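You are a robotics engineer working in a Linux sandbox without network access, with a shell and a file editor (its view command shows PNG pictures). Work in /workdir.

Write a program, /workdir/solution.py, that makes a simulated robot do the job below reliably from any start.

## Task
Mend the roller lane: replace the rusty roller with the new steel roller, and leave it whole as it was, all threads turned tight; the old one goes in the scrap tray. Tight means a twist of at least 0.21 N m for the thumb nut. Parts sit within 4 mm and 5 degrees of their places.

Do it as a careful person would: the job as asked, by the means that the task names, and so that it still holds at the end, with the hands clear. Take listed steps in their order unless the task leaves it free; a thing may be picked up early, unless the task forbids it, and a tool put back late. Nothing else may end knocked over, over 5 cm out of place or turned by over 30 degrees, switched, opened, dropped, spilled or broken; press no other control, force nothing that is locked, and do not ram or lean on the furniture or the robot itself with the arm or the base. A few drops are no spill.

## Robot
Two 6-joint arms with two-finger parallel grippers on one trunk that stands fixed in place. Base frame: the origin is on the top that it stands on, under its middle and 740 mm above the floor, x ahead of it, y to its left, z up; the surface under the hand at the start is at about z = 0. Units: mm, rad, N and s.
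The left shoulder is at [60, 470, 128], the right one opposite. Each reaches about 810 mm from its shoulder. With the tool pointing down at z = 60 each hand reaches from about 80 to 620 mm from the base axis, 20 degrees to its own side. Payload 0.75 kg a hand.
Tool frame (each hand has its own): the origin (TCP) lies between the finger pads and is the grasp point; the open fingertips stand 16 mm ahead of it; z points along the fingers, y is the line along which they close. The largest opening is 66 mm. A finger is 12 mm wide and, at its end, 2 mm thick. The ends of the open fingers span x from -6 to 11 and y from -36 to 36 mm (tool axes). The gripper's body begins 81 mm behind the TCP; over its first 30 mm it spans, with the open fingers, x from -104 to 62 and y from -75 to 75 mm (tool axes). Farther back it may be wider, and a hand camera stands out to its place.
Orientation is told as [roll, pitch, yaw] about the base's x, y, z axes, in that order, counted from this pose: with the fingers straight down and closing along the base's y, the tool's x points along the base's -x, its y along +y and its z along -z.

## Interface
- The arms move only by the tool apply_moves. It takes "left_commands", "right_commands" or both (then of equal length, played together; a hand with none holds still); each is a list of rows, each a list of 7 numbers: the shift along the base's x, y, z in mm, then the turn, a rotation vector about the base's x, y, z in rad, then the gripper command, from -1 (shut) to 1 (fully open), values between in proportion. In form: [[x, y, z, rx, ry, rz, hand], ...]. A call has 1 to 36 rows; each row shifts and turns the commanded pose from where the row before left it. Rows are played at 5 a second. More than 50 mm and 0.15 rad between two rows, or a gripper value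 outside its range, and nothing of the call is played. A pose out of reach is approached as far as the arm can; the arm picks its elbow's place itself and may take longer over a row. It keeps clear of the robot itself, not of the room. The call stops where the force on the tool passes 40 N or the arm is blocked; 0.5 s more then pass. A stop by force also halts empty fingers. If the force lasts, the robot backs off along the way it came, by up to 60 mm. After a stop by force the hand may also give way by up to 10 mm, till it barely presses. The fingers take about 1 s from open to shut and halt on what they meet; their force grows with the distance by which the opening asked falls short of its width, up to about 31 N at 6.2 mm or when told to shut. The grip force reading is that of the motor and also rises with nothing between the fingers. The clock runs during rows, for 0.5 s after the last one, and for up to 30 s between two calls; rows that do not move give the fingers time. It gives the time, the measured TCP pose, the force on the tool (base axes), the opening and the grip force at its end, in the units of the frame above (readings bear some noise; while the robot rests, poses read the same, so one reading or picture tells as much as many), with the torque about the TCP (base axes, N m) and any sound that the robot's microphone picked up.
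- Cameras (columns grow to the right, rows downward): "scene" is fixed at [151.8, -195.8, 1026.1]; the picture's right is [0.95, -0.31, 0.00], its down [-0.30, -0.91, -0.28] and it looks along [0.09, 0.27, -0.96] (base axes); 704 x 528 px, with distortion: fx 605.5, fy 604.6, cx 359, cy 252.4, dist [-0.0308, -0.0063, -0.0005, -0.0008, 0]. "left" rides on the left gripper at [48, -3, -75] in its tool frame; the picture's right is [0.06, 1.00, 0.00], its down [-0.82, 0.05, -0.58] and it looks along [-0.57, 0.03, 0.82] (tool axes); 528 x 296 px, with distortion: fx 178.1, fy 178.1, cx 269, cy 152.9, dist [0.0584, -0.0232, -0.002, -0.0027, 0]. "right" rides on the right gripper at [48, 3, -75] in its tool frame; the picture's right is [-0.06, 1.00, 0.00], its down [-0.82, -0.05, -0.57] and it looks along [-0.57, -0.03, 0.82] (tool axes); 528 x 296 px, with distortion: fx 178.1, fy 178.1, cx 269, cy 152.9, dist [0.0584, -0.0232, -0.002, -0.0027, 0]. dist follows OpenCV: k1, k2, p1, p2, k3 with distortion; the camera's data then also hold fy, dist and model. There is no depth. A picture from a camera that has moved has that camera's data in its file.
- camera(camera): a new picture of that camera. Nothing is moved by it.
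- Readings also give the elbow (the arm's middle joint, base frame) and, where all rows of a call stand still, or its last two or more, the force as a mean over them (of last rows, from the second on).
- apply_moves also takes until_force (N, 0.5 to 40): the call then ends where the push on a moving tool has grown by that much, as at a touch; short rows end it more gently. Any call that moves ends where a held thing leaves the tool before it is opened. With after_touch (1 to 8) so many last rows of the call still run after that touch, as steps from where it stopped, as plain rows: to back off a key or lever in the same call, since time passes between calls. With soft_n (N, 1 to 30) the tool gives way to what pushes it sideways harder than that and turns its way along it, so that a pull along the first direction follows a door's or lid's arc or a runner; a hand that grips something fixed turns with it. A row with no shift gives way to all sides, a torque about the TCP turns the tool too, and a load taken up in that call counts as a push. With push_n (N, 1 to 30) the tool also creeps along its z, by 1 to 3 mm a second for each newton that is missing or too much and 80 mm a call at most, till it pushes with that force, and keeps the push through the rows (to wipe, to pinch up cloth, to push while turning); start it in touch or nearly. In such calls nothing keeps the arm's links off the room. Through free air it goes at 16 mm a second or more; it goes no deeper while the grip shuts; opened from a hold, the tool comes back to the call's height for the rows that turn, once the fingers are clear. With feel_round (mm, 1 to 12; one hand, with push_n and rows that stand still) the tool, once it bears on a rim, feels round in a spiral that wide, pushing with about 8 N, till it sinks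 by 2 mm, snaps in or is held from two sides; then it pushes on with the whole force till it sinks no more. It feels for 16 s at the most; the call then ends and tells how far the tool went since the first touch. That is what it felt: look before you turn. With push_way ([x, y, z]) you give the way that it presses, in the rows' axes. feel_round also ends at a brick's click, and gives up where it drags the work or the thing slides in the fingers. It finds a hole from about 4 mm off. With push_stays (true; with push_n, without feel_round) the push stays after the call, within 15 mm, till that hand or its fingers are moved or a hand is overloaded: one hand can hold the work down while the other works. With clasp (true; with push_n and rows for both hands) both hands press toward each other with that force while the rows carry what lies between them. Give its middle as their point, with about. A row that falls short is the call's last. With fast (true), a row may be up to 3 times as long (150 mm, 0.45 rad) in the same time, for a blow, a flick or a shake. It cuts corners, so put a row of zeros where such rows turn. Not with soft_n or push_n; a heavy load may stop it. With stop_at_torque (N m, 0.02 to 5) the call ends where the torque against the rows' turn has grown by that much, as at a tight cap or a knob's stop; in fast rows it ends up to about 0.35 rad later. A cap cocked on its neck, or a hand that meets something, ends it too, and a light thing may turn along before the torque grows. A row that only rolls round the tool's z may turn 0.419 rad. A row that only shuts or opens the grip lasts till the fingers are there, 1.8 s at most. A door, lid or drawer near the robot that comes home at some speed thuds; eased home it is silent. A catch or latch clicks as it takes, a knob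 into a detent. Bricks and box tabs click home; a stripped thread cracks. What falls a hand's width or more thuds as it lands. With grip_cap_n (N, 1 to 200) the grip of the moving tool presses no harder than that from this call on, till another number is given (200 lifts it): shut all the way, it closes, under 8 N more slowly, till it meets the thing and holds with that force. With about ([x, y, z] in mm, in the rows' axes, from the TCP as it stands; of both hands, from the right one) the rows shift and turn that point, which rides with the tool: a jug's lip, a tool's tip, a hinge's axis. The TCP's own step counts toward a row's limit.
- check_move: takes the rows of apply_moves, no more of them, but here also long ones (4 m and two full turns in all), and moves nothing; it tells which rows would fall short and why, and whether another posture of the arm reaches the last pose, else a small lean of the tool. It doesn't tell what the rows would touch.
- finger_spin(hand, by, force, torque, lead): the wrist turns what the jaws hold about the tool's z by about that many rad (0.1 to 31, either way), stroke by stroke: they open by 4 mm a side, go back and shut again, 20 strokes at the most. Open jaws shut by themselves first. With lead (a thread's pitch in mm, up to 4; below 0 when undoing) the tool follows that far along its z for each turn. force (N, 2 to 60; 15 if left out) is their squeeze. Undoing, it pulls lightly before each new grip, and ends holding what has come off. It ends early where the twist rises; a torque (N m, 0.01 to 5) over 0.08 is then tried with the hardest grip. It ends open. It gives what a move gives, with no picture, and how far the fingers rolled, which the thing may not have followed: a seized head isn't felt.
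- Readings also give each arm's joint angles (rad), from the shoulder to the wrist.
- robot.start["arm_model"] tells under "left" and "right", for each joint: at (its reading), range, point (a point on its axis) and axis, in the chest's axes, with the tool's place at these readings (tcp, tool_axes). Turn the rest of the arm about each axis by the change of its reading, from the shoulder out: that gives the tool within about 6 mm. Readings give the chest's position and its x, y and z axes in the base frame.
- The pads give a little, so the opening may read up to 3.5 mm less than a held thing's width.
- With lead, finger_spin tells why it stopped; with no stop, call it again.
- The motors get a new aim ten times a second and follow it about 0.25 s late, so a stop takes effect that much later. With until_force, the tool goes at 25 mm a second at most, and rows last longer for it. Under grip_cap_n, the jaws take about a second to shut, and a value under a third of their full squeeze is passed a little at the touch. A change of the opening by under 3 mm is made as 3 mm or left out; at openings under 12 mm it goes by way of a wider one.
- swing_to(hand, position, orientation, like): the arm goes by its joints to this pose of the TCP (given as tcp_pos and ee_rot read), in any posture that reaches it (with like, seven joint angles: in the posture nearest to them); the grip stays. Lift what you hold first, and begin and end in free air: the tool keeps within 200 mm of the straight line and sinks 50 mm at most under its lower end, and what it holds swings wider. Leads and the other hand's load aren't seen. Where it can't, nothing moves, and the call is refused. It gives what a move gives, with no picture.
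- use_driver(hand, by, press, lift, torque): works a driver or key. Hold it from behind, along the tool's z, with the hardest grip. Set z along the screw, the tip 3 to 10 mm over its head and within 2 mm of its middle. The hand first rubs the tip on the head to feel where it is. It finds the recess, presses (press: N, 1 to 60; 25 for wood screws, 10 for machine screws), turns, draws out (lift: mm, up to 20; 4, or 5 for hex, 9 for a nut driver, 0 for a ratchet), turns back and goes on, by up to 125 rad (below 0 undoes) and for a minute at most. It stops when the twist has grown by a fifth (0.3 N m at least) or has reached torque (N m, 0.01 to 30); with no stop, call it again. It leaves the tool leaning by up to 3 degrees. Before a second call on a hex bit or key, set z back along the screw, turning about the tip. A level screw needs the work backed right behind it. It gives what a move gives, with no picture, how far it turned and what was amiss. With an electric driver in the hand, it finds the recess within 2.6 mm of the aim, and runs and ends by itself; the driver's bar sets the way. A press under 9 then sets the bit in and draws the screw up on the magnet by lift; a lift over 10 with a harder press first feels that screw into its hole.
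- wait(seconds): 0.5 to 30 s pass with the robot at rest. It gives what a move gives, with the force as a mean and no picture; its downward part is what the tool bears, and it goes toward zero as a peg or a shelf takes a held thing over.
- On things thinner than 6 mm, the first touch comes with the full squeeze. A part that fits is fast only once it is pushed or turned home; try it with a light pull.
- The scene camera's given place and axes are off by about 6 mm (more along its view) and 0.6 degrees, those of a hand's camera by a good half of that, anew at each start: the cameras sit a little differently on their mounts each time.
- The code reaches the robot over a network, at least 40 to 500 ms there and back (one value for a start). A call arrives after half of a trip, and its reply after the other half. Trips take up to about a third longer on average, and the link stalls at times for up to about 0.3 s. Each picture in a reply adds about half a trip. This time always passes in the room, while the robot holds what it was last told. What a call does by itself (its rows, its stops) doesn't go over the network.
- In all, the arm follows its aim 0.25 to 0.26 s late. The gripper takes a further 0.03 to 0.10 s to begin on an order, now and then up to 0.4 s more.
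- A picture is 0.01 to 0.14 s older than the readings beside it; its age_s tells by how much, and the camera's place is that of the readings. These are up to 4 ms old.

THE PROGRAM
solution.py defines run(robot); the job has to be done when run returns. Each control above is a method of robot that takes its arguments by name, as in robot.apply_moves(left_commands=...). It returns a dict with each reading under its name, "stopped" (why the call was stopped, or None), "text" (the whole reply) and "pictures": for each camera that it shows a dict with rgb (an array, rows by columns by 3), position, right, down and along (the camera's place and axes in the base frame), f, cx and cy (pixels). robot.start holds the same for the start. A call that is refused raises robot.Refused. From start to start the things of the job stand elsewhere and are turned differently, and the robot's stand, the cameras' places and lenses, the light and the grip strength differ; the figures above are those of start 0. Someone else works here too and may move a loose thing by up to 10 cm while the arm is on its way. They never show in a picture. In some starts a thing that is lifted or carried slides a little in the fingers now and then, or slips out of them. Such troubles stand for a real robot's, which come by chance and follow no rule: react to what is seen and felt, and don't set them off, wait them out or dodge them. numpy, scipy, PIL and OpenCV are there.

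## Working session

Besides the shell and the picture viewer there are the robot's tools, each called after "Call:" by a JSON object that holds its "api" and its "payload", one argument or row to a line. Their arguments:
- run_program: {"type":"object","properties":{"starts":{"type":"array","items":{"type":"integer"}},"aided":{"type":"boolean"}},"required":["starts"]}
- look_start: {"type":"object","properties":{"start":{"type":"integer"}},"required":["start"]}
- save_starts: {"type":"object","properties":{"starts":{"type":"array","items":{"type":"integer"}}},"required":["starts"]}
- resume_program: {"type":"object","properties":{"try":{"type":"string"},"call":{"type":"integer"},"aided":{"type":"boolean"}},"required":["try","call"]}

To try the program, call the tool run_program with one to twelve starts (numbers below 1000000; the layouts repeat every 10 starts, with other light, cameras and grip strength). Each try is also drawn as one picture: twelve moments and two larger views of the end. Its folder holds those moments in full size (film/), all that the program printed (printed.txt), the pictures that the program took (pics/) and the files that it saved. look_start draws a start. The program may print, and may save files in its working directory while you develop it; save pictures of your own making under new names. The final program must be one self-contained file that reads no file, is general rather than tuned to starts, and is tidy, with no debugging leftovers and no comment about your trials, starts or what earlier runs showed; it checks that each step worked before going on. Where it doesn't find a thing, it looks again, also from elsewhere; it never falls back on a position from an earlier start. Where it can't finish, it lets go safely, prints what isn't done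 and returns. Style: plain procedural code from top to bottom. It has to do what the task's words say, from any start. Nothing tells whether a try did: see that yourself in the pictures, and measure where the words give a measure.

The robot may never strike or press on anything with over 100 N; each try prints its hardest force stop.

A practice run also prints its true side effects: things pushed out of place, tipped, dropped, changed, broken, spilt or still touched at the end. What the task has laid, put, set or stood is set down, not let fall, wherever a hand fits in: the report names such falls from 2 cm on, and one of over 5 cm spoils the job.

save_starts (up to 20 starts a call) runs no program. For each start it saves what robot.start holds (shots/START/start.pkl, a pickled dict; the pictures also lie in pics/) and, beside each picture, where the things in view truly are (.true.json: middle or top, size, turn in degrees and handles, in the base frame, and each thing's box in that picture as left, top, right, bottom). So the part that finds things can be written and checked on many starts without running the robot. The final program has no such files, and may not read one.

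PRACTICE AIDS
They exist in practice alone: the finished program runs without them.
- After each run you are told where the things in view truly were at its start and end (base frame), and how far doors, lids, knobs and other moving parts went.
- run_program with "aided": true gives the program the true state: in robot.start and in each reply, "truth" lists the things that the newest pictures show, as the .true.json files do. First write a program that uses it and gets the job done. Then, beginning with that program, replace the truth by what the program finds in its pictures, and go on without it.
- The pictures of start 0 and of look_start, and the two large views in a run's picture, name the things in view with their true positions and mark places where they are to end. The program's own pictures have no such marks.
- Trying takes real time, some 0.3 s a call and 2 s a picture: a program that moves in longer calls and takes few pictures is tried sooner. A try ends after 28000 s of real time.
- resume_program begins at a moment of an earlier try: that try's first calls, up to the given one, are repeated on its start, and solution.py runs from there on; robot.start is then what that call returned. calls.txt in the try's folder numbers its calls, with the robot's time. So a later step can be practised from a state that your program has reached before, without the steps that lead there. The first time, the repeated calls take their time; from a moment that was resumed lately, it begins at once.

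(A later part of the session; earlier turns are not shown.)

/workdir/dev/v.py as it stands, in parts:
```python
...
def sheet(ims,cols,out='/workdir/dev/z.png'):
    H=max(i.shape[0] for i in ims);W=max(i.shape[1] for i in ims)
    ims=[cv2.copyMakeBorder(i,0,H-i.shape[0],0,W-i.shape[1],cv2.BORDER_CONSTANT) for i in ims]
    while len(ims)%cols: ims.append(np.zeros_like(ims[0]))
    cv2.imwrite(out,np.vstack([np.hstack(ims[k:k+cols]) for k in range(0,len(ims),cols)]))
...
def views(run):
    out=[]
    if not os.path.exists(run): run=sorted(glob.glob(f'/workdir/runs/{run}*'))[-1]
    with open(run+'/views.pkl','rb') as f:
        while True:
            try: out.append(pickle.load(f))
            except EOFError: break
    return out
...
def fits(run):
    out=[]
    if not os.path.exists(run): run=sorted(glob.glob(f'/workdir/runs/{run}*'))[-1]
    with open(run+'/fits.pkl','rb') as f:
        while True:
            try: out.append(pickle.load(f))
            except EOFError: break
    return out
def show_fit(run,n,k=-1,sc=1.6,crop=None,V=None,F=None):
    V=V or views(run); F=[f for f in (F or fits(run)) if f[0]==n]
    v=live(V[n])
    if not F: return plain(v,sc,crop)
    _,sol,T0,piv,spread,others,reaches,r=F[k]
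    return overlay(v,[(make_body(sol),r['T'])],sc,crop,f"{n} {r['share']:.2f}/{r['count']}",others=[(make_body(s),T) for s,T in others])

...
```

Call:
{"api": "run_program", "payload": {
  "starts": [120,121,122,123,124,125,126,127,128,129]
}}

```text
start 120: the program ran to its end; ended at 1297 s after 937 calls; force stops 0; side effects: none; picture: runs/034_start120/film.png
truly, at the start (base frame, mm): roller lane frame middle [199.0, 149.0, 51.0], turned -91.0 degrees; steel roller middle [203.0, 286.0, 45.0], turned -91.0 degrees; steel roller middle [201.0, 231.0, 45.0], turned -91.0 degrees; steel roller middle [200.0, 176.0, 45.0], turned -91.0 degrees; steel roller middle [355.0, -76.0, 30.0], turned -90.0 degrees; steel roller middle [197.0, 66.0, 45.0], turned -91.0 degrees; steel roller middle [196.0, 11.0, 45.0], turned -91.0 degrees; keeper bar middle [114.0, 151.0, 56.0], turned -91.0 degrees; guide rail middle [114.0, 151.0, 75.0], turned -91.0 degrees; keeper bar middle [285.0, 146.0, 56.0], turned -91.0 degrees; guide rail middle [285.0, 146.0, 75.0], turned -91.0 degrees; thumb nut middle [114.0, 151.0, 96.0], turned -91.0 degrees; thumb nut middle [285.0, 146.0, 96.0], turned -91.0 degrees; rusty roller middle [199.0, 121.0, 45.0], turned -91.0 degrees; scrap tray top [351.0, -203.0, 4.0], turned -105.0 degrees; scrap tray middle [351.0, -203.0, 18.0], turned -105.0 degrees
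truly, at the end (base frame, mm): roller lane frame middle [245.0, 181.0, 51.0], turned -94.0 degrees; steel roller middle [254.0, 319.0, 45.0], turned -94.0 degrees; steel roller middle [251.0, 264.0, 45.0], turned -94.0 degrees; steel roller middle [248.0, 209.0, 45.0], turned -94.0 degrees; steel roller middle [245.0, 155.0, 45.0], turned -94.0 degrees; steel roller middle [241.0, 100.0, 45.0], turned -94.0 degrees; steel roller middle [238.0, 44.0, 45.0], turned -94.0 degrees; keeper bar middle [246.0, 98.0, 67.0], turned -68.0 degrees; guide rail middle [410.0, 509.0, 13.0], turned -50.0 degrees; keeper bar middle [331.0, 177.0, 56.0], turned -93.0 degrees; guide rail middle [330.0, 176.0, 75.0], turned -93.0 degrees; thumb nut middle [389.0, 110.0, 8.0], turned -63.0 degrees; thumb nut middle [386.0, 211.0, 8.0], turned 20.0 degrees; rusty roller middle [346.0, -203.0, 20.0], turned -104.0 degrees; scrap tray top [351.0, -203.0, 4.0], turned -105.0 degrees
Trouble: the new roller slipped out of the fingers.
Trouble: the near keeper bar does not go into its place.
Trouble: the near keeper bar's place is out of the left arm's reach.
Trouble: the near keeper bar's place is out of the left arm's reach.
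Trouble: the near keeper bar's place is out of the left arm's reach.
Trouble: the near keeper bar's place is out of the left arm's reach.
Trouble: the near keeper bar's place is out of the left arm's reach.
Trouble: the near keeper bar's place is out of the left arm's reach.
Giving up: it did not work in seven attempts.
Trouble: the near keeper bar slipped out of the fingers.
Not done: refit the near keeper bar, refit the near guide rail, screw on the far thumb nut, screw on the near thumb nut.

start 121: the program ran to its end; ended at 1498 s after 1091 calls; force stops 0; side effects: none; picture: runs/034_start121/film.png
truly, at the start (base frame, mm): roller lane frame middle [297.0, 263.0, 51.0], turned -111.0 degrees; steel roller middle [346.0, 392.0, 45.0], turned -111.0 degrees; steel roller middle [327.0, 340.0, 45.0], turned -111.0 degrees; steel roller middle [307.0, 289.0, 45.0], turned -111.0 degrees; steel roller middle [355.0, -76.0, 30.0], turned -90.0 degrees; steel roller middle [268.0, 186.0, 45.0], turned -111.0 degrees; steel roller middle [248.0, 135.0, 45.0], turned -111.0 degrees; keeper bar middle [217.0, 294.0, 56.0], turned -111.0 degrees; guide rail middle [217.0, 294.0, 75.0], turned -111.0 degrees; keeper bar middle [377.0, 233.0, 56.0], turned -111.0 degrees; guide rail middle [377.0, 233.0, 75.0], turned -111.0 degrees; thumb nut middle [217.0, 294.0, 96.0], turned -111.0 degrees; thumb nut middle [377.0, 233.0, 96.0], turned -111.0 degrees; rusty roller middle [287.0, 238.0, 45.0], turned -111.0 degrees; scrap tray top [412.0, -179.0, 4.0], turned -83.0 degrees; scrap tray middle [412.0, -179.0, 18.0], turned -83.0 degrees
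truly, at the end (base frame, mm): roller lane frame middle [297.0, 263.0, 51.0], turned -111.0 degrees; steel roller middle [347.0, 392.0, 45.0], turned -111.0 degrees; steel roller middle [327.0, 341.0, 45.0], turned -111.0 degrees; steel roller middle [307.0, 289.0, 45.0], turned -111.0 degrees; steel roller middle [288.0, 237.0, 45.0], turned -111.0 degrees; steel roller middle [268.0, 187.0, 45.0], turned -111.0 degrees; steel roller middle [248.0, 135.0, 45.0], turned -111.0 degrees; keeper bar middle [217.0, 294.0, 56.0], turned -111.0 degrees; guide rail middle [216.0, 294.0, 75.0], turned -111.0 degrees; keeper bar middle [377.0, 232.0, 56.0], turned -111.0 degrees; guide rail middle [377.0, 234.0, 75.0], turned -111.0 degrees; thumb nut middle [217.0, 294.0, 96.0], turned 17.0 degrees; thumb nut middle [377.0, 233.0, 96.0], turned 18.0 degrees; rusty roller middle [412.0, -182.0, 20.0], turned -83.0 degrees; scrap tray top [412.0, -179.0, 4.0], turned -83.0 degrees
Trouble: the near keeper bar slipped out of the fingers.
Trouble: the rusty roller slipped out of the fingers.
The lane is mended, and the rusty roller is in the scrap tray.

start 122: the program ran to its end; ended at 1870 s after 1288 calls; force stops 0; side effects: none; picture: runs/034_start122/film.png
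truly, at the start (base frame, mm): roller lane frame middle [335.0, 227.0, 51.0], turned -95.0 degrees; steel roller middle [347.0, 364.0, 45.0], turned -95.0 degrees; steel roller middle [342.0, 309.0, 45.0], turned -95.0 degrees; steel roller middle [338.0, 254.0, 45.0], turned -95.0 degrees; steel roller middle [355.0, -76.0, 30.0], turned -90.0 degrees; steel roller middle [328.0, 145.0, 45.0], turned -95.0 degrees; steel roller middle [323.0, 90.0, 45.0], turned -95.0 degrees; keeper bar middle [250.0, 234.0, 56.0], turned -95.0 degrees; guide rail middle [250.0, 234.0, 75.0], turned -95.0 degrees; keeper bar middle [420.0, 220.0, 56.0], turned -95.0 degrees; guide rail middle [420.0, 220.0, 75.0], turned -95.0 degrees; thumb nut middle [250.0, 234.0, 96.0], turned -95.0 degrees; thumb nut middle [420.0, 220.0, 96.0], turned -95.0 degrees; rusty roller middle [333.0, 200.0, 45.0], turned -95.0 degrees; scrap tray top [467.0, -214.0, 4.0], turned -96.0 degrees; roller lane leaflet middle [608.0, 169.0, 133.0], turned -87.0 degrees
truly, at the end (base frame, mm): roller lane frame middle [335.0, 227.0, 51.0], turned -95.0 degrees; steel roller middle [347.0, 363.0, 45.0], turned -95.0 degrees; steel roller middle [342.0, 309.0, 45.0], turned -95.0 degrees; steel roller middle [337.0, 254.0, 45.0], turned -95.0 degrees; steel roller middle [332.0, 199.0, 45.0], turned -95.0 degrees; steel roller middle [328.0, 144.0, 45.0], turned -95.0 degrees; steel roller middle [323.0, 89.0, 45.0], turned -95.0 degrees; keeper bar middle [250.0, 235.0, 56.0], turned -95.0 degrees; guide rail middle [250.0, 234.0, 75.0], turned -95.0 degrees; keeper bar middle [420.0, 220.0, 56.0], turned -95.0 degrees; guide rail middle [420.0, 219.0, 75.0], turned -95.0 degrees; thumb nut middle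 [250.0, 234.0, 96.0], turned 35.0 degrees; thumb nut middle [420.0, 220.0, 96.0], turned 28.0 degrees; rusty roller middle [466.0, -215.0, 20.0], turned -97.0 degrees
Trouble: the near keeper bar slipped out of the fingers.
Trouble: the near guide rail slipped out of the fingers.
Trouble: the far thumb nut slipped out of the fingers.
The lane is mended, and the rusty roller is in the scrap tray.

start 123: the program ran to its end; ended at 772 s after 326 calls; force stops 0; side effects: none; picture: runs/034_start123/film.png
truly, at the start (base frame, mm): roller lane frame middle [275.0, 218.0, 51.0], turned -77.0 degrees; steel roller middle [245.0, 352.0, 45.0], turned -77.0 degrees; steel roller middle [257.0, 298.0, 45.0], turned -77.0 degrees; steel roller middle [269.0, 245.0, 45.0], turned -77.0 degrees; steel roller middle [255.0, -76.0, 30.0], turned -90.0 degrees; steel roller middle [294.0, 138.0, 45.0], turned -77.0 degrees; steel roller middle [306.0, 84.0, 45.0], turned -77.0 degrees; keeper bar middle [192.0, 199.0, 56.0], turned -77.0 degrees; guide rail middle [192.0, 199.0, 75.0], turned -77.0 degrees; keeper bar middle [359.0, 237.0, 56.0], turned -77.0 degrees; guide rail middle [359.0, 237.0, 75.0], turned -77.0 degrees; thumb nut middle [192.0, 199.0, 96.0], turned -77.0 degrees; thumb nut middle [359.0, 237.0, 96.0], turned -77.0 degrees; rusty roller middle [281.0, 191.0, 45.0], turned -77.0 degrees; scrap tray top [223.0, -178.0, 4.0], turned -95.0 degrees; scrap tray middle [223.0, -178.0, 18.0], turned -95.0 degrees
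truly, at the end (base frame, mm): roller lane frame middle [275.0, 218.0, 51.0], turned -77.0 degrees; steel roller middle [245.0, 352.0, 45.0], turned -77.0 degrees; steel roller middle [257.0, 298.0, 45.0], turned -77.0 degrees; steel roller middle [269.0, 244.0, 45.0], turned -77.0 degrees; steel roller middle [255.0, -76.0, 30.0], turned -90.0 degrees; steel roller middle [294.0, 137.0, 45.0], turned -77.0 degrees; steel roller middle [306.0, 83.0, 45.0], turned -77.0 degrees; keeper bar middle [192.0, 199.0, 56.0], turned -77.0 degrees; guide rail middle [192.0, 199.0, 75.0], turned -77.0 degrees; keeper bar middle [359.0, 237.0, 56.0], turned -77.0 degrees; guide rail middle [359.0, 237.0, 75.0], turned -77.0 degrees; thumb nut middle [192.0, 199.0, 96.0], turned -77.0 degrees; thumb nut middle [702.0, 315.0, 16.0], turned -180.0 degrees; rusty roller middle [282.0, 191.0, 45.0], turned -77.0 degrees; scrap tray top [223.0, -178.0, 4.0], turned -95.0 degrees
Trouble: the far thumb nut slipped out of the fingers.
Trouble: the far thumb nut cannot be found.
Trouble: the far thumb nut cannot be found.
Trouble: the far thumb nut cannot be found.
Trouble: the far thumb nut cannot be found.
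Trouble: the far thumb nut cannot be found.
Trouble: the far thumb nut cannot be found.
Giving up: it did not work in seven attempts.
Not done: lay aside the far thumb nut, lay aside the far guide rail, lay aside the far keeper bar, lay aside the near thumb nut, lay aside the near guide rail, lay aside the near keeper bar, scrap the rusty roller, refit the new roller, refit the far keeper bar, refit the far guide rail, refit the near keeper bar, refit the near guide rail, screw on the far thumb nut, screw on the near thumb nut.

start 124: the program ran to its end; ended at 1876 s after 1153 calls; force stops 0; side effects: none; picture: runs/034_start124/film.png
truly, at the start (base frame, mm): roller lane frame middle [232.0, 165.0, 51.0], turned -66.0 degrees; steel roller middle [176.0, 290.0, 45.0], turned -66.0 degrees; steel roller middle [198.0, 240.0, 45.0], turned -66.0 degrees; steel roller middle [220.0, 190.0, 45.0], turned -66.0 degrees; steel roller middle [255.0, -76.0, 30.0], turned -90.0 degrees; steel roller middle [265.0, 89.0, 45.0], turned -66.0 degrees; steel roller middle [287.0, 39.0, 45.0], turned -66.0 degrees; keeper bar middle [153.0, 130.0, 56.0], turned -66.0 degrees; guide rail middle [153.0, 130.0, 75.0], turned -66.0 degrees; keeper bar middle [310.0, 199.0, 56.0], turned -66.0 degrees; guide rail middle [310.0, 199.0, 75.0], turned -66.0 degrees; thumb nut middle [153.0, 130.0, 96.0], turned -66.0 degrees; thumb nut middle [310.0, 199.0, 96.0], turned -66.0 degrees; rusty roller middle [243.0, 139.0, 45.0], turned -66.0 degrees; scrap tray top [389.0, -192.0, 4.0], turned -86.0 degrees; scrap tray middle [389.0, -192.0, 18.0], turned -86.0 degrees
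truly, at the end (base frame, mm): roller lane frame middle [231.0, 165.0, 51.0], turned -66.0 degrees; steel roller middle [175.0, 291.0, 45.0], turned -66.0 degrees; steel roller middle [198.0, 241.0, 45.0], turned -66.0 degrees; steel roller middle [220.0, 190.0, 45.0], turned -66.0 degrees; steel roller middle [241.0, 139.0, 45.0], turned -66.0 degrees; steel roller middle [265.0, 90.0, 45.0], turned -66.0 degrees; steel roller middle [287.0, 40.0, 45.0], turned -66.0 degrees; keeper bar middle [153.0, 130.0, 56.0], turned -66.0 degrees; guide rail middle [152.0, 130.0, 75.0], turned -66.0 degrees; keeper bar middle [310.0, 199.0, 56.0], turned -66.0 degrees; guide rail middle [309.0, 200.0, 75.0], turned -66.0 degrees; thumb nut middle [153.0, 130.0, 96.0], turned 15.0 degrees; thumb nut middle [310.0, 199.0, 96.0], turned 5.0 degrees; rusty roller middle [389.0, -193.0, 20.0], turned -87.0 degrees; scrap tray top [389.0, -192.0, 4.0], turned -86.0 degrees
Trouble: the far guide rail slipped out of the fingers.
Trouble: the near thumb nut slipped out of the fingers.
Trouble: the far keeper bar is not where it was.
The lane is mended, and the rusty roller is in the scrap tray.

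start 125: the program ran to its end; ended at 1803 s after 1161 calls; force stops 0; side effects: none; picture: runs/034_start125/film.png
truly, at the start (base frame, mm): roller lane frame middle [295.0, 213.0, 51.0], turned -74.0 degrees; steel roller middle [257.0, 345.0, 45.0], turned -74.0 degrees; steel roller middle [272.0, 292.0, 45.0], turned -74.0 degrees; steel roller middle [288.0, 240.0, 45.0], turned -74.0 degrees; steel roller middle [255.0, -76.0, 30.0], turned -90.0 degrees; steel roller middle [318.0, 134.0, 45.0], turned -74.0 degrees; steel roller middle [333.0, 81.0, 45.0], turned -74.0 degrees; keeper bar middle [213.0, 190.0, 56.0], turned -74.0 degrees; guide rail middle [213.0, 190.0, 75.0], turned -74.0 degrees; keeper bar middle [377.0, 237.0, 56.0], turned -74.0 degrees; guide rail middle [377.0, 237.0, 75.0], turned -74.0 degrees; thumb nut middle [213.0, 190.0, 96.0], turned -74.0 degrees; thumb nut middle [377.0, 237.0, 96.0], turned -74.0 degrees; rusty roller middle [303.0, 187.0, 45.0], turned -74.0 degrees; scrap tray top [146.0, -214.0, 4.0], turned -73.0 degrees; scrap tray middle [146.0, -214.0, 18.0], turned -73.0 degrees
truly, at the end (base frame, mm): roller lane frame middle [295.0, 213.0, 51.0], turned -74.0 degrees; steel roller middle [257.0, 345.0, 45.0], turned -74.0 degrees; steel roller middle [273.0, 292.0, 45.0], turned -74.0 degrees; steel roller middle [288.0, 239.0, 45.0], turned -74.0 degrees; steel roller middle [304.0, 186.0, 45.0], turned -74.0 degrees; steel roller middle [318.0, 133.0, 45.0], turned -74.0 degrees; steel roller middle [333.0, 80.0, 45.0], turned -74.0 degrees; keeper bar middle [212.0, 190.0, 56.0], turned -74.0 degrees; guide rail middle [213.0, 189.0, 75.0], turned -74.0 degrees;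 keeper bar middle [377.0, 238.0, 56.0], turned -74.0 degrees; guide rail middle [377.0, 236.0, 75.0], turned -74.0 degrees; thumb nut middle [213.0, 190.0, 96.0], turned 159.0 degrees; thumb nut middle [377.0, 237.0, 96.0], turned 57.0 degrees; rusty roller middle [144.0, -218.0, 20.0], turned -73.0 degrees; scrap tray top [146.0, -214.0, 4.0], turned -73.0 degrees
Trouble: the near thumb nut slipped out of the fingers.
Trouble: something is in the way of the near thumb nut.
Trouble: the near guide rail slipped out of the fingers.
Trouble: the rusty roller slipped out of the fingers.
The lane is mended, and the rusty roller is in the scrap tray.

start 126: the program ran to its end; ended at 1649 s after 1167 calls; force stops 0; side effects: none; picture: runs/034_start126/film.png
truly, at the start (base frame, mm): roller lane frame middle [280.0, 237.0, 51.0], turned -100.0 degrees; steel roller middle [303.0, 373.0, 45.0], turned -100.0 degrees; steel roller middle [294.0, 319.0, 45.0], turned -100.0 degrees; steel roller middle [284.0, 264.0, 45.0], turned -100.0 degrees; steel roller middle [355.0, -76.0, 30.0], turned -90.0 degrees; steel roller middle [265.0, 156.0, 45.0], turned -100.0 degrees; steel roller middle [256.0, 102.0, 45.0], turned -100.0 degrees; keeper bar middle [195.0, 252.0, 56.0], turned -100.0 degrees; guide rail middle [195.0, 252.0, 75.0], turned -100.0 degrees; keeper bar middle [364.0, 222.0, 56.0], turned -100.0 degrees; guide rail middle [364.0, 222.0, 75.0], turned -100.0 degrees; thumb nut middle [195.0, 252.0, 96.0], turned -100.0 degrees; thumb nut middle [364.0, 222.0, 96.0], turned -100.0 degrees; rusty roller middle [275.0, 210.0, 45.0], turned -100.0 degrees; scrap tray top [423.0, -192.0, 4.0], turned -94.0 degrees; scrap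 tray middle [423.0, -192.0, 18.0], turned -94.0 degrees
truly, at the end (base frame, mm): roller lane frame middle [280.0, 237.0, 51.0], turned -100.0 degrees; steel roller middle [303.0, 372.0, 45.0], turned -100.0 degrees; steel roller middle [294.0, 318.0, 45.0], turned -100.0 degrees; steel roller middle [284.0, 264.0, 45.0], turned -100.0 degrees; steel roller middle [276.0, 211.0, 45.0], turned -100.0 degrees; steel roller middle [265.0, 155.0, 45.0], turned -100.0 degrees; steel roller middle [256.0, 101.0, 45.0], turned -100.0 degrees; keeper bar middle [196.0, 251.0, 56.0], turned -100.0 degrees; guide rail middle [196.0, 251.0, 75.0], turned -100.0 degrees; keeper bar middle [364.0, 223.0, 56.0], turned -100.0 degrees; guide rail middle [363.0, 223.0, 75.0], turned -100.0 degrees; thumb nut middle [195.0, 252.0, 96.0], turned 25.0 degrees; thumb nut middle [364.0, 222.0, 96.0], turned -20.0 degrees; rusty roller middle [422.0, -193.0, 20.0], turned -95.0 degrees; scrap tray top [423.0, -192.0, 4.0], turned -94.0 degrees
Trouble: the far thumb nut slipped out of the fingers.
Trouble: the far keeper bar slipped out of the fingers.
Trouble: the far thumb nut is not where it was.
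The lane is mended, and the rusty roller is in the scrap tray.

start 127: the program ran to its end; ended at 2129 s after 1242 calls; force stops 0; side effects: none; picture: runs/034_start127/film.png
truly, at the start (base frame, mm): roller lane frame middle [234.0, 192.0, 51.0], turned -89.0 degrees; steel roller middle [232.0, 330.0, 45.0], turned -89.0 degrees; steel roller middle [233.0, 275.0, 45.0], turned -89.0 degrees; steel roller middle [234.0, 220.0, 45.0], turned -89.0 degrees; steel roller middle [355.0, -76.0, 30.0], turned -90.0 degrees; steel roller middle [236.0, 110.0, 45.0], turned -89.0 degrees; steel roller middle [237.0, 55.0, 45.0], turned -89.0 degrees; keeper bar middle [149.0, 191.0, 56.0], turned -89.0 degrees; guide rail middle [149.0, 191.0, 75.0], turned -89.0 degrees; keeper bar middle [320.0, 194.0, 56.0], turned -89.0 degrees; guide rail middle [320.0, 194.0, 75.0], turned -89.0 degrees; thumb nut middle [149.0, 191.0, 96.0], turned -89.0 degrees; thumb nut middle [320.0, 194.0, 96.0], turned -89.0 degrees; rusty roller middle [235.0, 165.0, 45.0], turned -89.0 degrees; scrap tray top [342.0, -186.0, 4.0], turned -85.0 degrees; scrap tray middle [342.0, -186.0, 18.0], turned -85.0 degrees
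truly, at the end (base frame, mm): roller lane frame middle [234.0, 192.0, 51.0], turned -89.0 degrees; steel roller middle [232.0, 330.0, 45.0], turned -89.0 degrees; steel roller middle [233.0, 275.0, 45.0], turned -89.0 degrees; steel roller middle [234.0, 220.0, 45.0], turned -89.0 degrees; steel roller middle [235.0, 165.0, 45.0], turned -89.0 degrees; steel roller middle [236.0, 110.0, 45.0], turned -89.0 degrees; steel roller middle [236.0, 55.0, 45.0], turned -89.0 degrees; keeper bar middle [149.0, 192.0, 56.0], turned -89.0 degrees; guide rail middle [148.0, 191.0, 75.0], turned -89.0 degrees; keeper bar middle [319.0, 194.0, 56.0], turned -89.0 degrees; guide rail middle [320.0, 194.0, 75.0], turned -89.0 degrees; thumb nut middle [149.0, 191.0, 96.0], turned -17.0 degrees; thumb nut middle [320.0, 194.0, 96.0], turned 35.0 degrees; rusty roller middle [338.0, -186.0, 20.0], turned -84.0 degrees; scrap tray top [342.0, -186.0, 4.0], turned -85.0 degrees
Trouble: the far keeper bar slipped out of the fingers.
Trouble: the rusty roller slipped out of the fingers.
Trouble: the near keeper bar slipped out of the fingers.
The lane is mended, and the rusty roller is in the scrap tray.

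start 128: the program ran to its end; ended at 1912 s after 1189 calls; force stops 0; side effects: none; picture: runs/034_start128/film.png
truly, at the start (base frame, mm): roller lane frame middle [287.0, 287.0, 51.0], turned -94.0 degrees; steel roller middle [296.0, 424.0, 45.0], turned -94.0 degrees; steel roller middle [292.0, 369.0, 45.0], turned -94.0 degrees; steel roller middle [289.0, 314.0, 45.0], turned -94.0 degrees; steel roller middle [255.0, -76.0, 30.0], turned -90.0 degrees; steel roller middle [281.0, 204.0, 45.0], turned -94.0 degrees; steel roller middle [278.0, 149.0, 45.0], turned -94.0 degrees; keeper bar middle [201.0, 292.0, 56.0], turned -94.0 degrees; guide rail middle [201.0, 292.0, 75.0], turned -94.0 degrees; keeper bar middle [372.0, 281.0, 56.0], turned -94.0 degrees; guide rail middle [372.0, 281.0, 75.0], turned -94.0 degrees; thumb nut middle [201.0, 292.0, 96.0], turned -94.0 degrees; thumb nut middle [372.0, 281.0, 96.0], turned -94.0 degrees; rusty roller middle [285.0, 259.0, 45.0], turned -94.0 degrees; scrap tray top [277.0, -169.0, 4.0], turned -86.0 degrees; scrap tray middle [277.0, -169.0, 18.0], turned -86.0 degrees
truly, at the end (base frame, mm): roller lane frame middle [287.0, 287.0, 51.0], turned -94.0 degrees; steel roller middle [296.0, 423.0, 45.0], turned -94.0 degrees; steel roller middle [292.0, 368.0, 45.0], turned -94.0 degrees; steel roller middle [289.0, 314.0, 45.0], turned -94.0 degrees; steel roller middle [286.0, 259.0, 45.0], turned -94.0 degrees; steel roller middle [281.0, 204.0, 45.0], turned -94.0 degrees; steel roller middle [278.0, 149.0, 45.0], turned -94.0 degrees; keeper bar middle [202.0, 293.0, 56.0], turned -94.0 degrees; guide rail middle [201.0, 293.0, 75.0], turned -94.0 degrees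; keeper bar middle [373.0, 280.0, 56.0], turned -94.0 degrees; guide rail middle [372.0, 280.0, 75.0], turned -94.0 degrees; thumb nut middle [201.0, 292.0, 96.0], turned 30.0 degrees; thumb nut middle [372.0, 281.0, 96.0], turned -99.0 degrees; rusty roller middle [277.0, -174.0, 20.0], turned -88.0 degrees; scrap tray top [277.0, -169.0, 4.0], turned -86.0 degrees
Trouble: the far thumb nut slipped out of the fingers.
Trouble: the far thumb nut cannot be seen from close by.
The lane is mended, and the rusty roller is in the scrap tray.

start 129: the program ran to its end; ended at 4875 s after 2542 calls; force stops 0; side effects: none; picture: runs/034_start129/film.png
truly, at the start (base frame, mm): roller lane frame middle [397.0, 387.0, 51.0], turned -121.0 degrees; steel roller middle [468.0, 506.0, 45.0], turned -121.0 degrees; steel roller middle [440.0, 458.0, 45.0], turned -121.0 degrees; steel roller middle [412.0, 411.0, 45.0], turned -121.0 degrees; steel roller middle [355.0, -76.0, 30.0], turned -90.0 degrees; steel roller middle [355.0, 316.0, 45.0], turned -121.0 degrees; steel roller middle [327.0, 269.0, 45.0], turned -121.0 degrees; keeper bar middle [324.0, 431.0, 56.0], turned -121.0 degrees; guide rail middle [324.0, 431.0, 75.0], turned -121.0 degrees; keeper bar middle [471.0, 344.0, 56.0], turned -121.0 degrees; guide rail middle [471.0, 344.0, 75.0], turned -121.0 degrees; thumb nut middle [324.0, 431.0, 96.0], turned -121.0 degrees; thumb nut middle [471.0, 344.0, 96.0], turned -121.0 degrees; rusty roller middle [383.0, 364.0, 45.0], turned -121.0 degrees; scrap tray top [277.0, -182.0, 4.0], turned 103.0 degrees; scrap tray middle [277.0, -182.0, 18.0], turned 103.0 degrees
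truly, at the end (base frame, mm): roller lane frame middle [397.0, 387.0, 51.0], turned -121.0 degrees; steel roller middle [467.0, 505.0, 45.0], turned -121.0 degrees; steel roller middle [439.0, 458.0, 45.0], turned -121.0 degrees; steel roller middle [411.0, 410.0, 45.0], turned -121.0 degrees; steel roller middle [383.0, 363.0, 45.0], turned 59.0 degrees; steel roller middle [355.0, 316.0, 45.0], turned -121.0 degrees; steel roller middle [327.0, 268.0, 45.0], turned -121.0 degrees; keeper bar middle [323.0, 431.0, 56.0], turned -121.0 degrees; guide rail middle [323.0, 432.0, 75.0], turned -121.0 degrees; keeper bar middle [471.0, 343.0, 56.0], turned -121.0 degrees; guide rail middle [472.0, 343.0, 75.0], turned -121.0 degrees; thumb nut middle [323.0, 431.0, 96.0], turned -158.0 degrees; thumb nut middle [471.0, 344.0, 96.0], turned -36.0 degrees; rusty roller middle [272.0, -179.0, 20.0], turned -75.0 degrees; scrap tray top [277.0, -182.0, 4.0], turned 103.0 degrees
Trouble: the far keeper bar slipped out of the fingers.
Trouble: the near thumb nut slipped out of the fingers.
Trouble: the near thumb nut leaves the fingers no room.
Trouble: the near thumb nut slipped out of the fingers.
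Trouble: the near keeper bar slipped out of the fingers.
Trouble: the new roller slipped out of the fingers.
Trouble: a pose is out of the left arm's reach.
Trouble: the far keeper bar slipped out of the fingers.
Trouble: the near keeper bar slipped out of the fingers.
Trouble: the near thumb nut does not show in its place.
Trouble: the near thumb nut does not come tight.
Trouble: the near thumb nut does not show in its place.
Trouble: the near thumb nut does not show in its place.
Trouble: the near thumb nut does not come tight.
Trouble: the near thumb nut does not come tight.
Trouble: the near thumb nut does not come tight.
Giving up: it did not work in seven attempts.
Not done: screw on the near thumb nut.
```

```bash
cd /workdir; awk '/^refit far guide/{f=1} f' runs/034_start120/log.txt | grep -vE "settle|-> True" | cut -c1-210 | sed -n '12,110p'
```

```text
    seat left 0.0 [c762]
      v128 hold ok 0.97/153 [-1.6  0.1 -0.3  0.  -0.5  0.1]
      v128 locate lane ok 0.85/241 at [279.7 149.  147.8 -91.2] corr [-0.4 -0.  -0.   0.1 -0.1  0.1] thing [ 0.1  0.   0.  -0. ]
      v129 hold ok 0.96/150 [-1.6  0.1 -0.3  0.  -0.5  0.1]
      v129 locate lane ok 0.86/226 at [278.3 146.  134.4 -91.5] corr [-0.  -0.1  0.3  0.  -0.  -0. ] thing [ 0.  0.  0. -0.]
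      lower 4.5(0.6,-1.1):0 2.0(-0.3,-0.9):-1 1.4(-0.1,-1.4):1 -2.6(-0.6,-1.1):-1
      work_down left [277.1 147.1  84.2  88.8] 0.0 [c774]
        lower 33.5(0.2,-1.3):0 30.9(0.2,-1.2):1 30.4(0.2,-1.2):7 30.5(0.2,-1.1):10
        wiggle left [277.4 146.   84.2  88.8] 0.8 [c778]
        lower 23.9(-0.1,0.3):-1 23.8(-0.2,-0.0):4 21.7(-0.1,-0.1):4 19.0(-0.1,-0.2):4 17.0(-0.2,-0.1):4 14.4(-0.1,-0.0):4 12.1(0.1,-0.1):4 9.4(-0.3,-0.2):4 7.2(-0.0,-0.2):4 4.5(-0.2,-0.1):5 4.2(-0.2,-0.1):12
    offset_seen left far guide rail 2.0 [c793]
      v130 locate lane ok 0.83/357 at [276.7 145.1 122.5 -91.4] corr [ 0.1  0.  -0.  -0.  -0.  -0. ] thing [-0. -0.  0. -0.]
     -> [-0.34 -0.04  1.61]
CHECKPOINT 794 before 10 near keeper bar t 1106.2 cpu 32
refit near keeper bar [c794]
  take left near keeper bar [c794]
    pick_up left near keeper bar [c794]
      approach left near keeper bar [c794]
        v131 locate near keeper bar ok 1.00/109 at [466.6 528.5 152.3 130.3] corr [ 0.4  0.1  0.4 -0.1  0.1 -0.1] thing [-0.4 -0.1  0.   0. ]
        v132 locate near keeper bar ok 0.82/124 at [466.6 533.5  56.1 130.7] corr [-0.1 -0.1  0.2 -0.   0.  -0. ] thing [ 0.4  0.4  0.  -0. ]
        v133 locate near keeper bar ok 0.83/139 at [469.5 532.4  20.3 130.6] corr [-0.1 -0.1 -0.2 -0.  -0.  -0. ] thing [0.7 0.6 0.  0. ]
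      grip 0 F=[-3.8, -1.3, 2.1] T=[0.07, -0.17, -0.1] o=17.5 g=32.8
      lift left near keeper bar [c805]
        v134 hold ok 0.80/114 [ 2.6  0.  -1.3  0.3  1.5 -0.2]
  put_in_lane left [c808]
    seat left 0.0 [c808]
      v135 hold ok 0.77/111 [ 3.8 -0.  -1.1  0.3  1.9 -0.1]
      v135 locate lane ok 0.92/307 at [108.8 150.9 156.6 -91.2] corr [ 0.4  0.2 -1.   0.   0.1  0.1] thing [-0. -0.  0. -0.]
      v136 hold ok 0.79/114 [ 6.2  0.  -0.9  0.3  2.5 -0.1]
      v136 locate lane ok 0.92/279 at [106.3 147.6 128.3 -91.6] corr [ 0.1 -0.4  0.  -0.   0.  -0. ] thing [-0.   0.1  0.  -0. ]
      lower 6.1(0.1,0.1):4 4.0(0.2,-0.4):3 3.0(0.5,-0.1):6 2.9(0.5,-0.3):7 2.7(0.5,-0.4):10
      work_down left [105.9 143.9  68.   88.5] 0.0 [c820]
        lower 54.4(0.4,-0.3):5 54.0(0.2,-0.9):12
        wiggle left [105.9 143.9  68.   88.5] 0.8 [c822]
        lower 54.1(0.2,0.0):-2 53.9(-0.3,-1.1):13
        wiggle left [105.9 143.9  68.   88.5] 1.6 [c825]
        lower 53.1(-0.2,-1.4):-2 52.9(0.1,-1.9):12
        wiggle left [105.9 143.9  68.   88.5] 2.4 [c828]
        lower 52.8(-0.0,-2.2):-2 52.8(0.1,-2.2):12
        wiggle left [105.9 143.9  68.   88.5] 3.2 [c831]
       -> False
      v137 hold ok 0.73/98 [ 5.6  0.1 -3.5  0.4 12.2  0.3]
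      v137 locate lane ok 0.90/283 at [106.4 144.3 127.9 -91.5] corr [0.2 0.2 0.  0.  0.  0. ] thing [-0.1 -0.1  0.  -0. ]
      lower 6.9(-1.2,0.2):-0 5.2(-1.2,0.4):1 3.4(-0.6,0.4):5 3.4(-0.6,0.4):5 3.2(-0.6,0.2):7 2.2(-0.6,-1.1):10 2.2(-0.6,-1.3):11
      work_down left [105.8 146.   66.7  88.9] 0.0 [c848]
        lower 53.8(-0.6,-1.6):1 53.9(-0.4,-2.0):8 53.2(0.1,-3.5):12
        wiggle left [105.8 146.   66.7  88.9] 0.8 [c851]
        lower 53.6(0.7,-1.0):-5 53.6(0.8,-1.8):7 53.0(1.2,-3.5):12
        wiggle left [105.8 146.   66.7  88.9] 1.6 [c855]
        lower 53.3(0.6,-1.4):-3 53.0(1.4,-2.5):10
        wiggle left [105.8 146.   66.7  88.9] 2.4 [c858]
        lower 53.4(0.3,-1.6):-4 53.4(1.8,-2.0):9 53.0(2.0,-3.0):11
        wiggle left [105.8 146.   66.7  88.9] 3.2 [c862]
       -> False
      v138 hold ok 0.82/99 [13.2  0.3 -8.7  0.5 21.7  0.5]
      v138 locate lane ok 0.74/233 at [106.  145.9 127.2 -91.2] corr [-0.1 -0.4 -0.   0.1  0.   0. ] thing [-0.   0.1  0.  -0. ]
      lower 6.7(0.5,-0.6):2 3.2(0.4,-0.1):0 3.1(0.7,-0.9):3 3.0(0.7,-0.9):4 0.9(0.7,-1.2):0 0.8(0.7,-1.2):4 0.8(0.8,-1.5):6 0.8(0.8,-1.7):6 0.8(0.8,-2.4):7 0.7(0.8,-2.5):7
      work_down left [105.6 139.   65.8  89.1] 0.0 [c883]
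        lower 52.1(0.8,-2.7):0 50.8(0.5,-3.1):4 49.7(0.6,-3.2):8 49.6(0.6,-3.2):15
        wiggle left [105.6 139.   65.8  89.1] 0.8 [c887]
        lower 49.7(0.4,-3.3):-8 49.6(0.5,-3.3):10
        wiggle left [105.6 139.   65.8  89.1] 1.6 [c890]
        lower 49.6(0.2,-3.4):-8 49.6(0.3,-3.3):9
        wiggle left [105.6 139.   65.8  89.1] 2.4 [c893]
        lower 49.6(0.2,-3.3):-10 49.6(0.3,-3.2):8 49.5(0.3,-3.1):14
        wiggle left [105.6 139.   65.8  89.1] 3.2 [c897]
       -> False
      v139 hold ok 0.82/84 [ 11.7   0.4 -12.7   0.7  33.3   0.7]
      v139 locate lane ok 0.66/207 at [106.7 137.4 126.9 -90.7] corr [ 0.3 -0.6  0.  -0.1 -0.   0.1] thing [-0.1  0.3  0.  -0. ]
      lower 7.4(0.1,0.8):-1 4.6(-1.1,0.9):1 3.6(0.2,0.7):3 2.7(0.7,1.0):4 1.3(0.9,0.6):3 1.4(0.9,0.3):5 0.9(1.3,-0.7):8 0.2(1.1,-1.5):4
      work_down left [105.5 140.6  64.3  89.2] 0.0 [c911]
        lower 51.2(0.7,-2.0):-4 50.7(0.7,-1.9):5 49.6(0.7,-1.6):11 49.6(0.8,-1.6):13 49.5(0.8,-1.6):22
        wiggle left [105.5 140.6  64.3  89.2] 0.8 [c916]
        lower 50.5(0.6,-2.0):-9 49.7(1.0,-2.0):5 49.6(0.9,-1.9):10
        wiggle left [105.5 140.6  64.3  89.2] 1.6 [c920]
        lower 50.3(0.2,-2.7):-10 49.8(0.3,-2.6):4 49.2(0.5,-2.8):8 47.8(0.6,-4.1):11 47.6(0.6,-4.1):19
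        wiggle left [105.5 140.6  64.3  89.2] 2.4 [c926]
        lower 47.9(-0.2,-3.1):-12 47.7(-0.1,-3.0):7 47.5(0.0,-2.9):14
        wiggle left [105.5 140.6  64.3  89.2] 3.2 [c930]
       -> False
    TROUBLE seat the near keeper bar does not go into its place
  TROUBLE put_in_lane the near keeper bar does not go into its place
TROUBLE refit the near keeper bar does not go into its place
refit near keeper bar [c933]
  take left near keeper bar [c933]
  put_in_lane left [c933]
    seat left 0.0 [c933]
    TROUBLE seat the near keeper bar's place is out of the left arm's reach
  TROUBLE put_in_lane the near keeper bar's place is out of the left arm's reach
TROUBLE refit the near keeper bar's place is out of the left arm's reach
refit near keeper bar [c934]
  take left near keeper bar [c934]
  put_in_lane left [c934]
    seat left 0.0 [c934]
    TROUBLE seat the near keeper bar's place is out of the left arm's reach
  TROUBLE put_in_lane the near keeper bar's place is out of the left arm's reach
TROUBLE refit the near keeper bar's place is out of the left arm's reach
refit near keeper bar [c934]
  take left near keeper bar [c934]
```

```bash
cd /workdir; tail -12 runs/034_start120/log.txt | cut -c1-200; cat > dev/t1.py <<'EOF'
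exec(open('/workdir/dev/v.py').read())
V=views('034_start120'); F=fits('034_start120')
sheet([show_fit('',n,0,2.2,(130,10,400,290),V,F) for n in (131,132,133,134,135,136,137,138)],4)
EOF
python3 dev/t1.py; python3 -c "
import cv2; im=cv2.imread('/workdir/dev/z.png'); cv2.imwrite('/workdir/dev/z.png',cv2.resize(im,None,fx=0.8,fy=0.8,interpolation=cv2.INTER_AREA))"
```

```text
    TROUBLE seat the near keeper bar's place is out of the left arm's reach
  TROUBLE put_in_lane the near keeper bar's place is out of the left arm's reach
TROUBLE refit the near keeper bar's place is out of the left arm's reach
stand_clear left [c934]
  put_on_bench left [c934]
    share_bench [c934]
    set_down left [360. 460.   6. 130.] [c934]
      STOPPED stopped in row 18 (left hand): the held thing left the tool; the commanded pose is now the measured one
    TROUBLE set_down the near keeper bar slipped out of the fingers
  TROUBLE put_on_bench the near keeper bar slipped out of the fingers
  grip 12.0 F=[-0.3, 0.3, 0.2] T=[-0.02, 0.05, -0.03] o=12.0 g=0.1
stand_clear right [c937]
```

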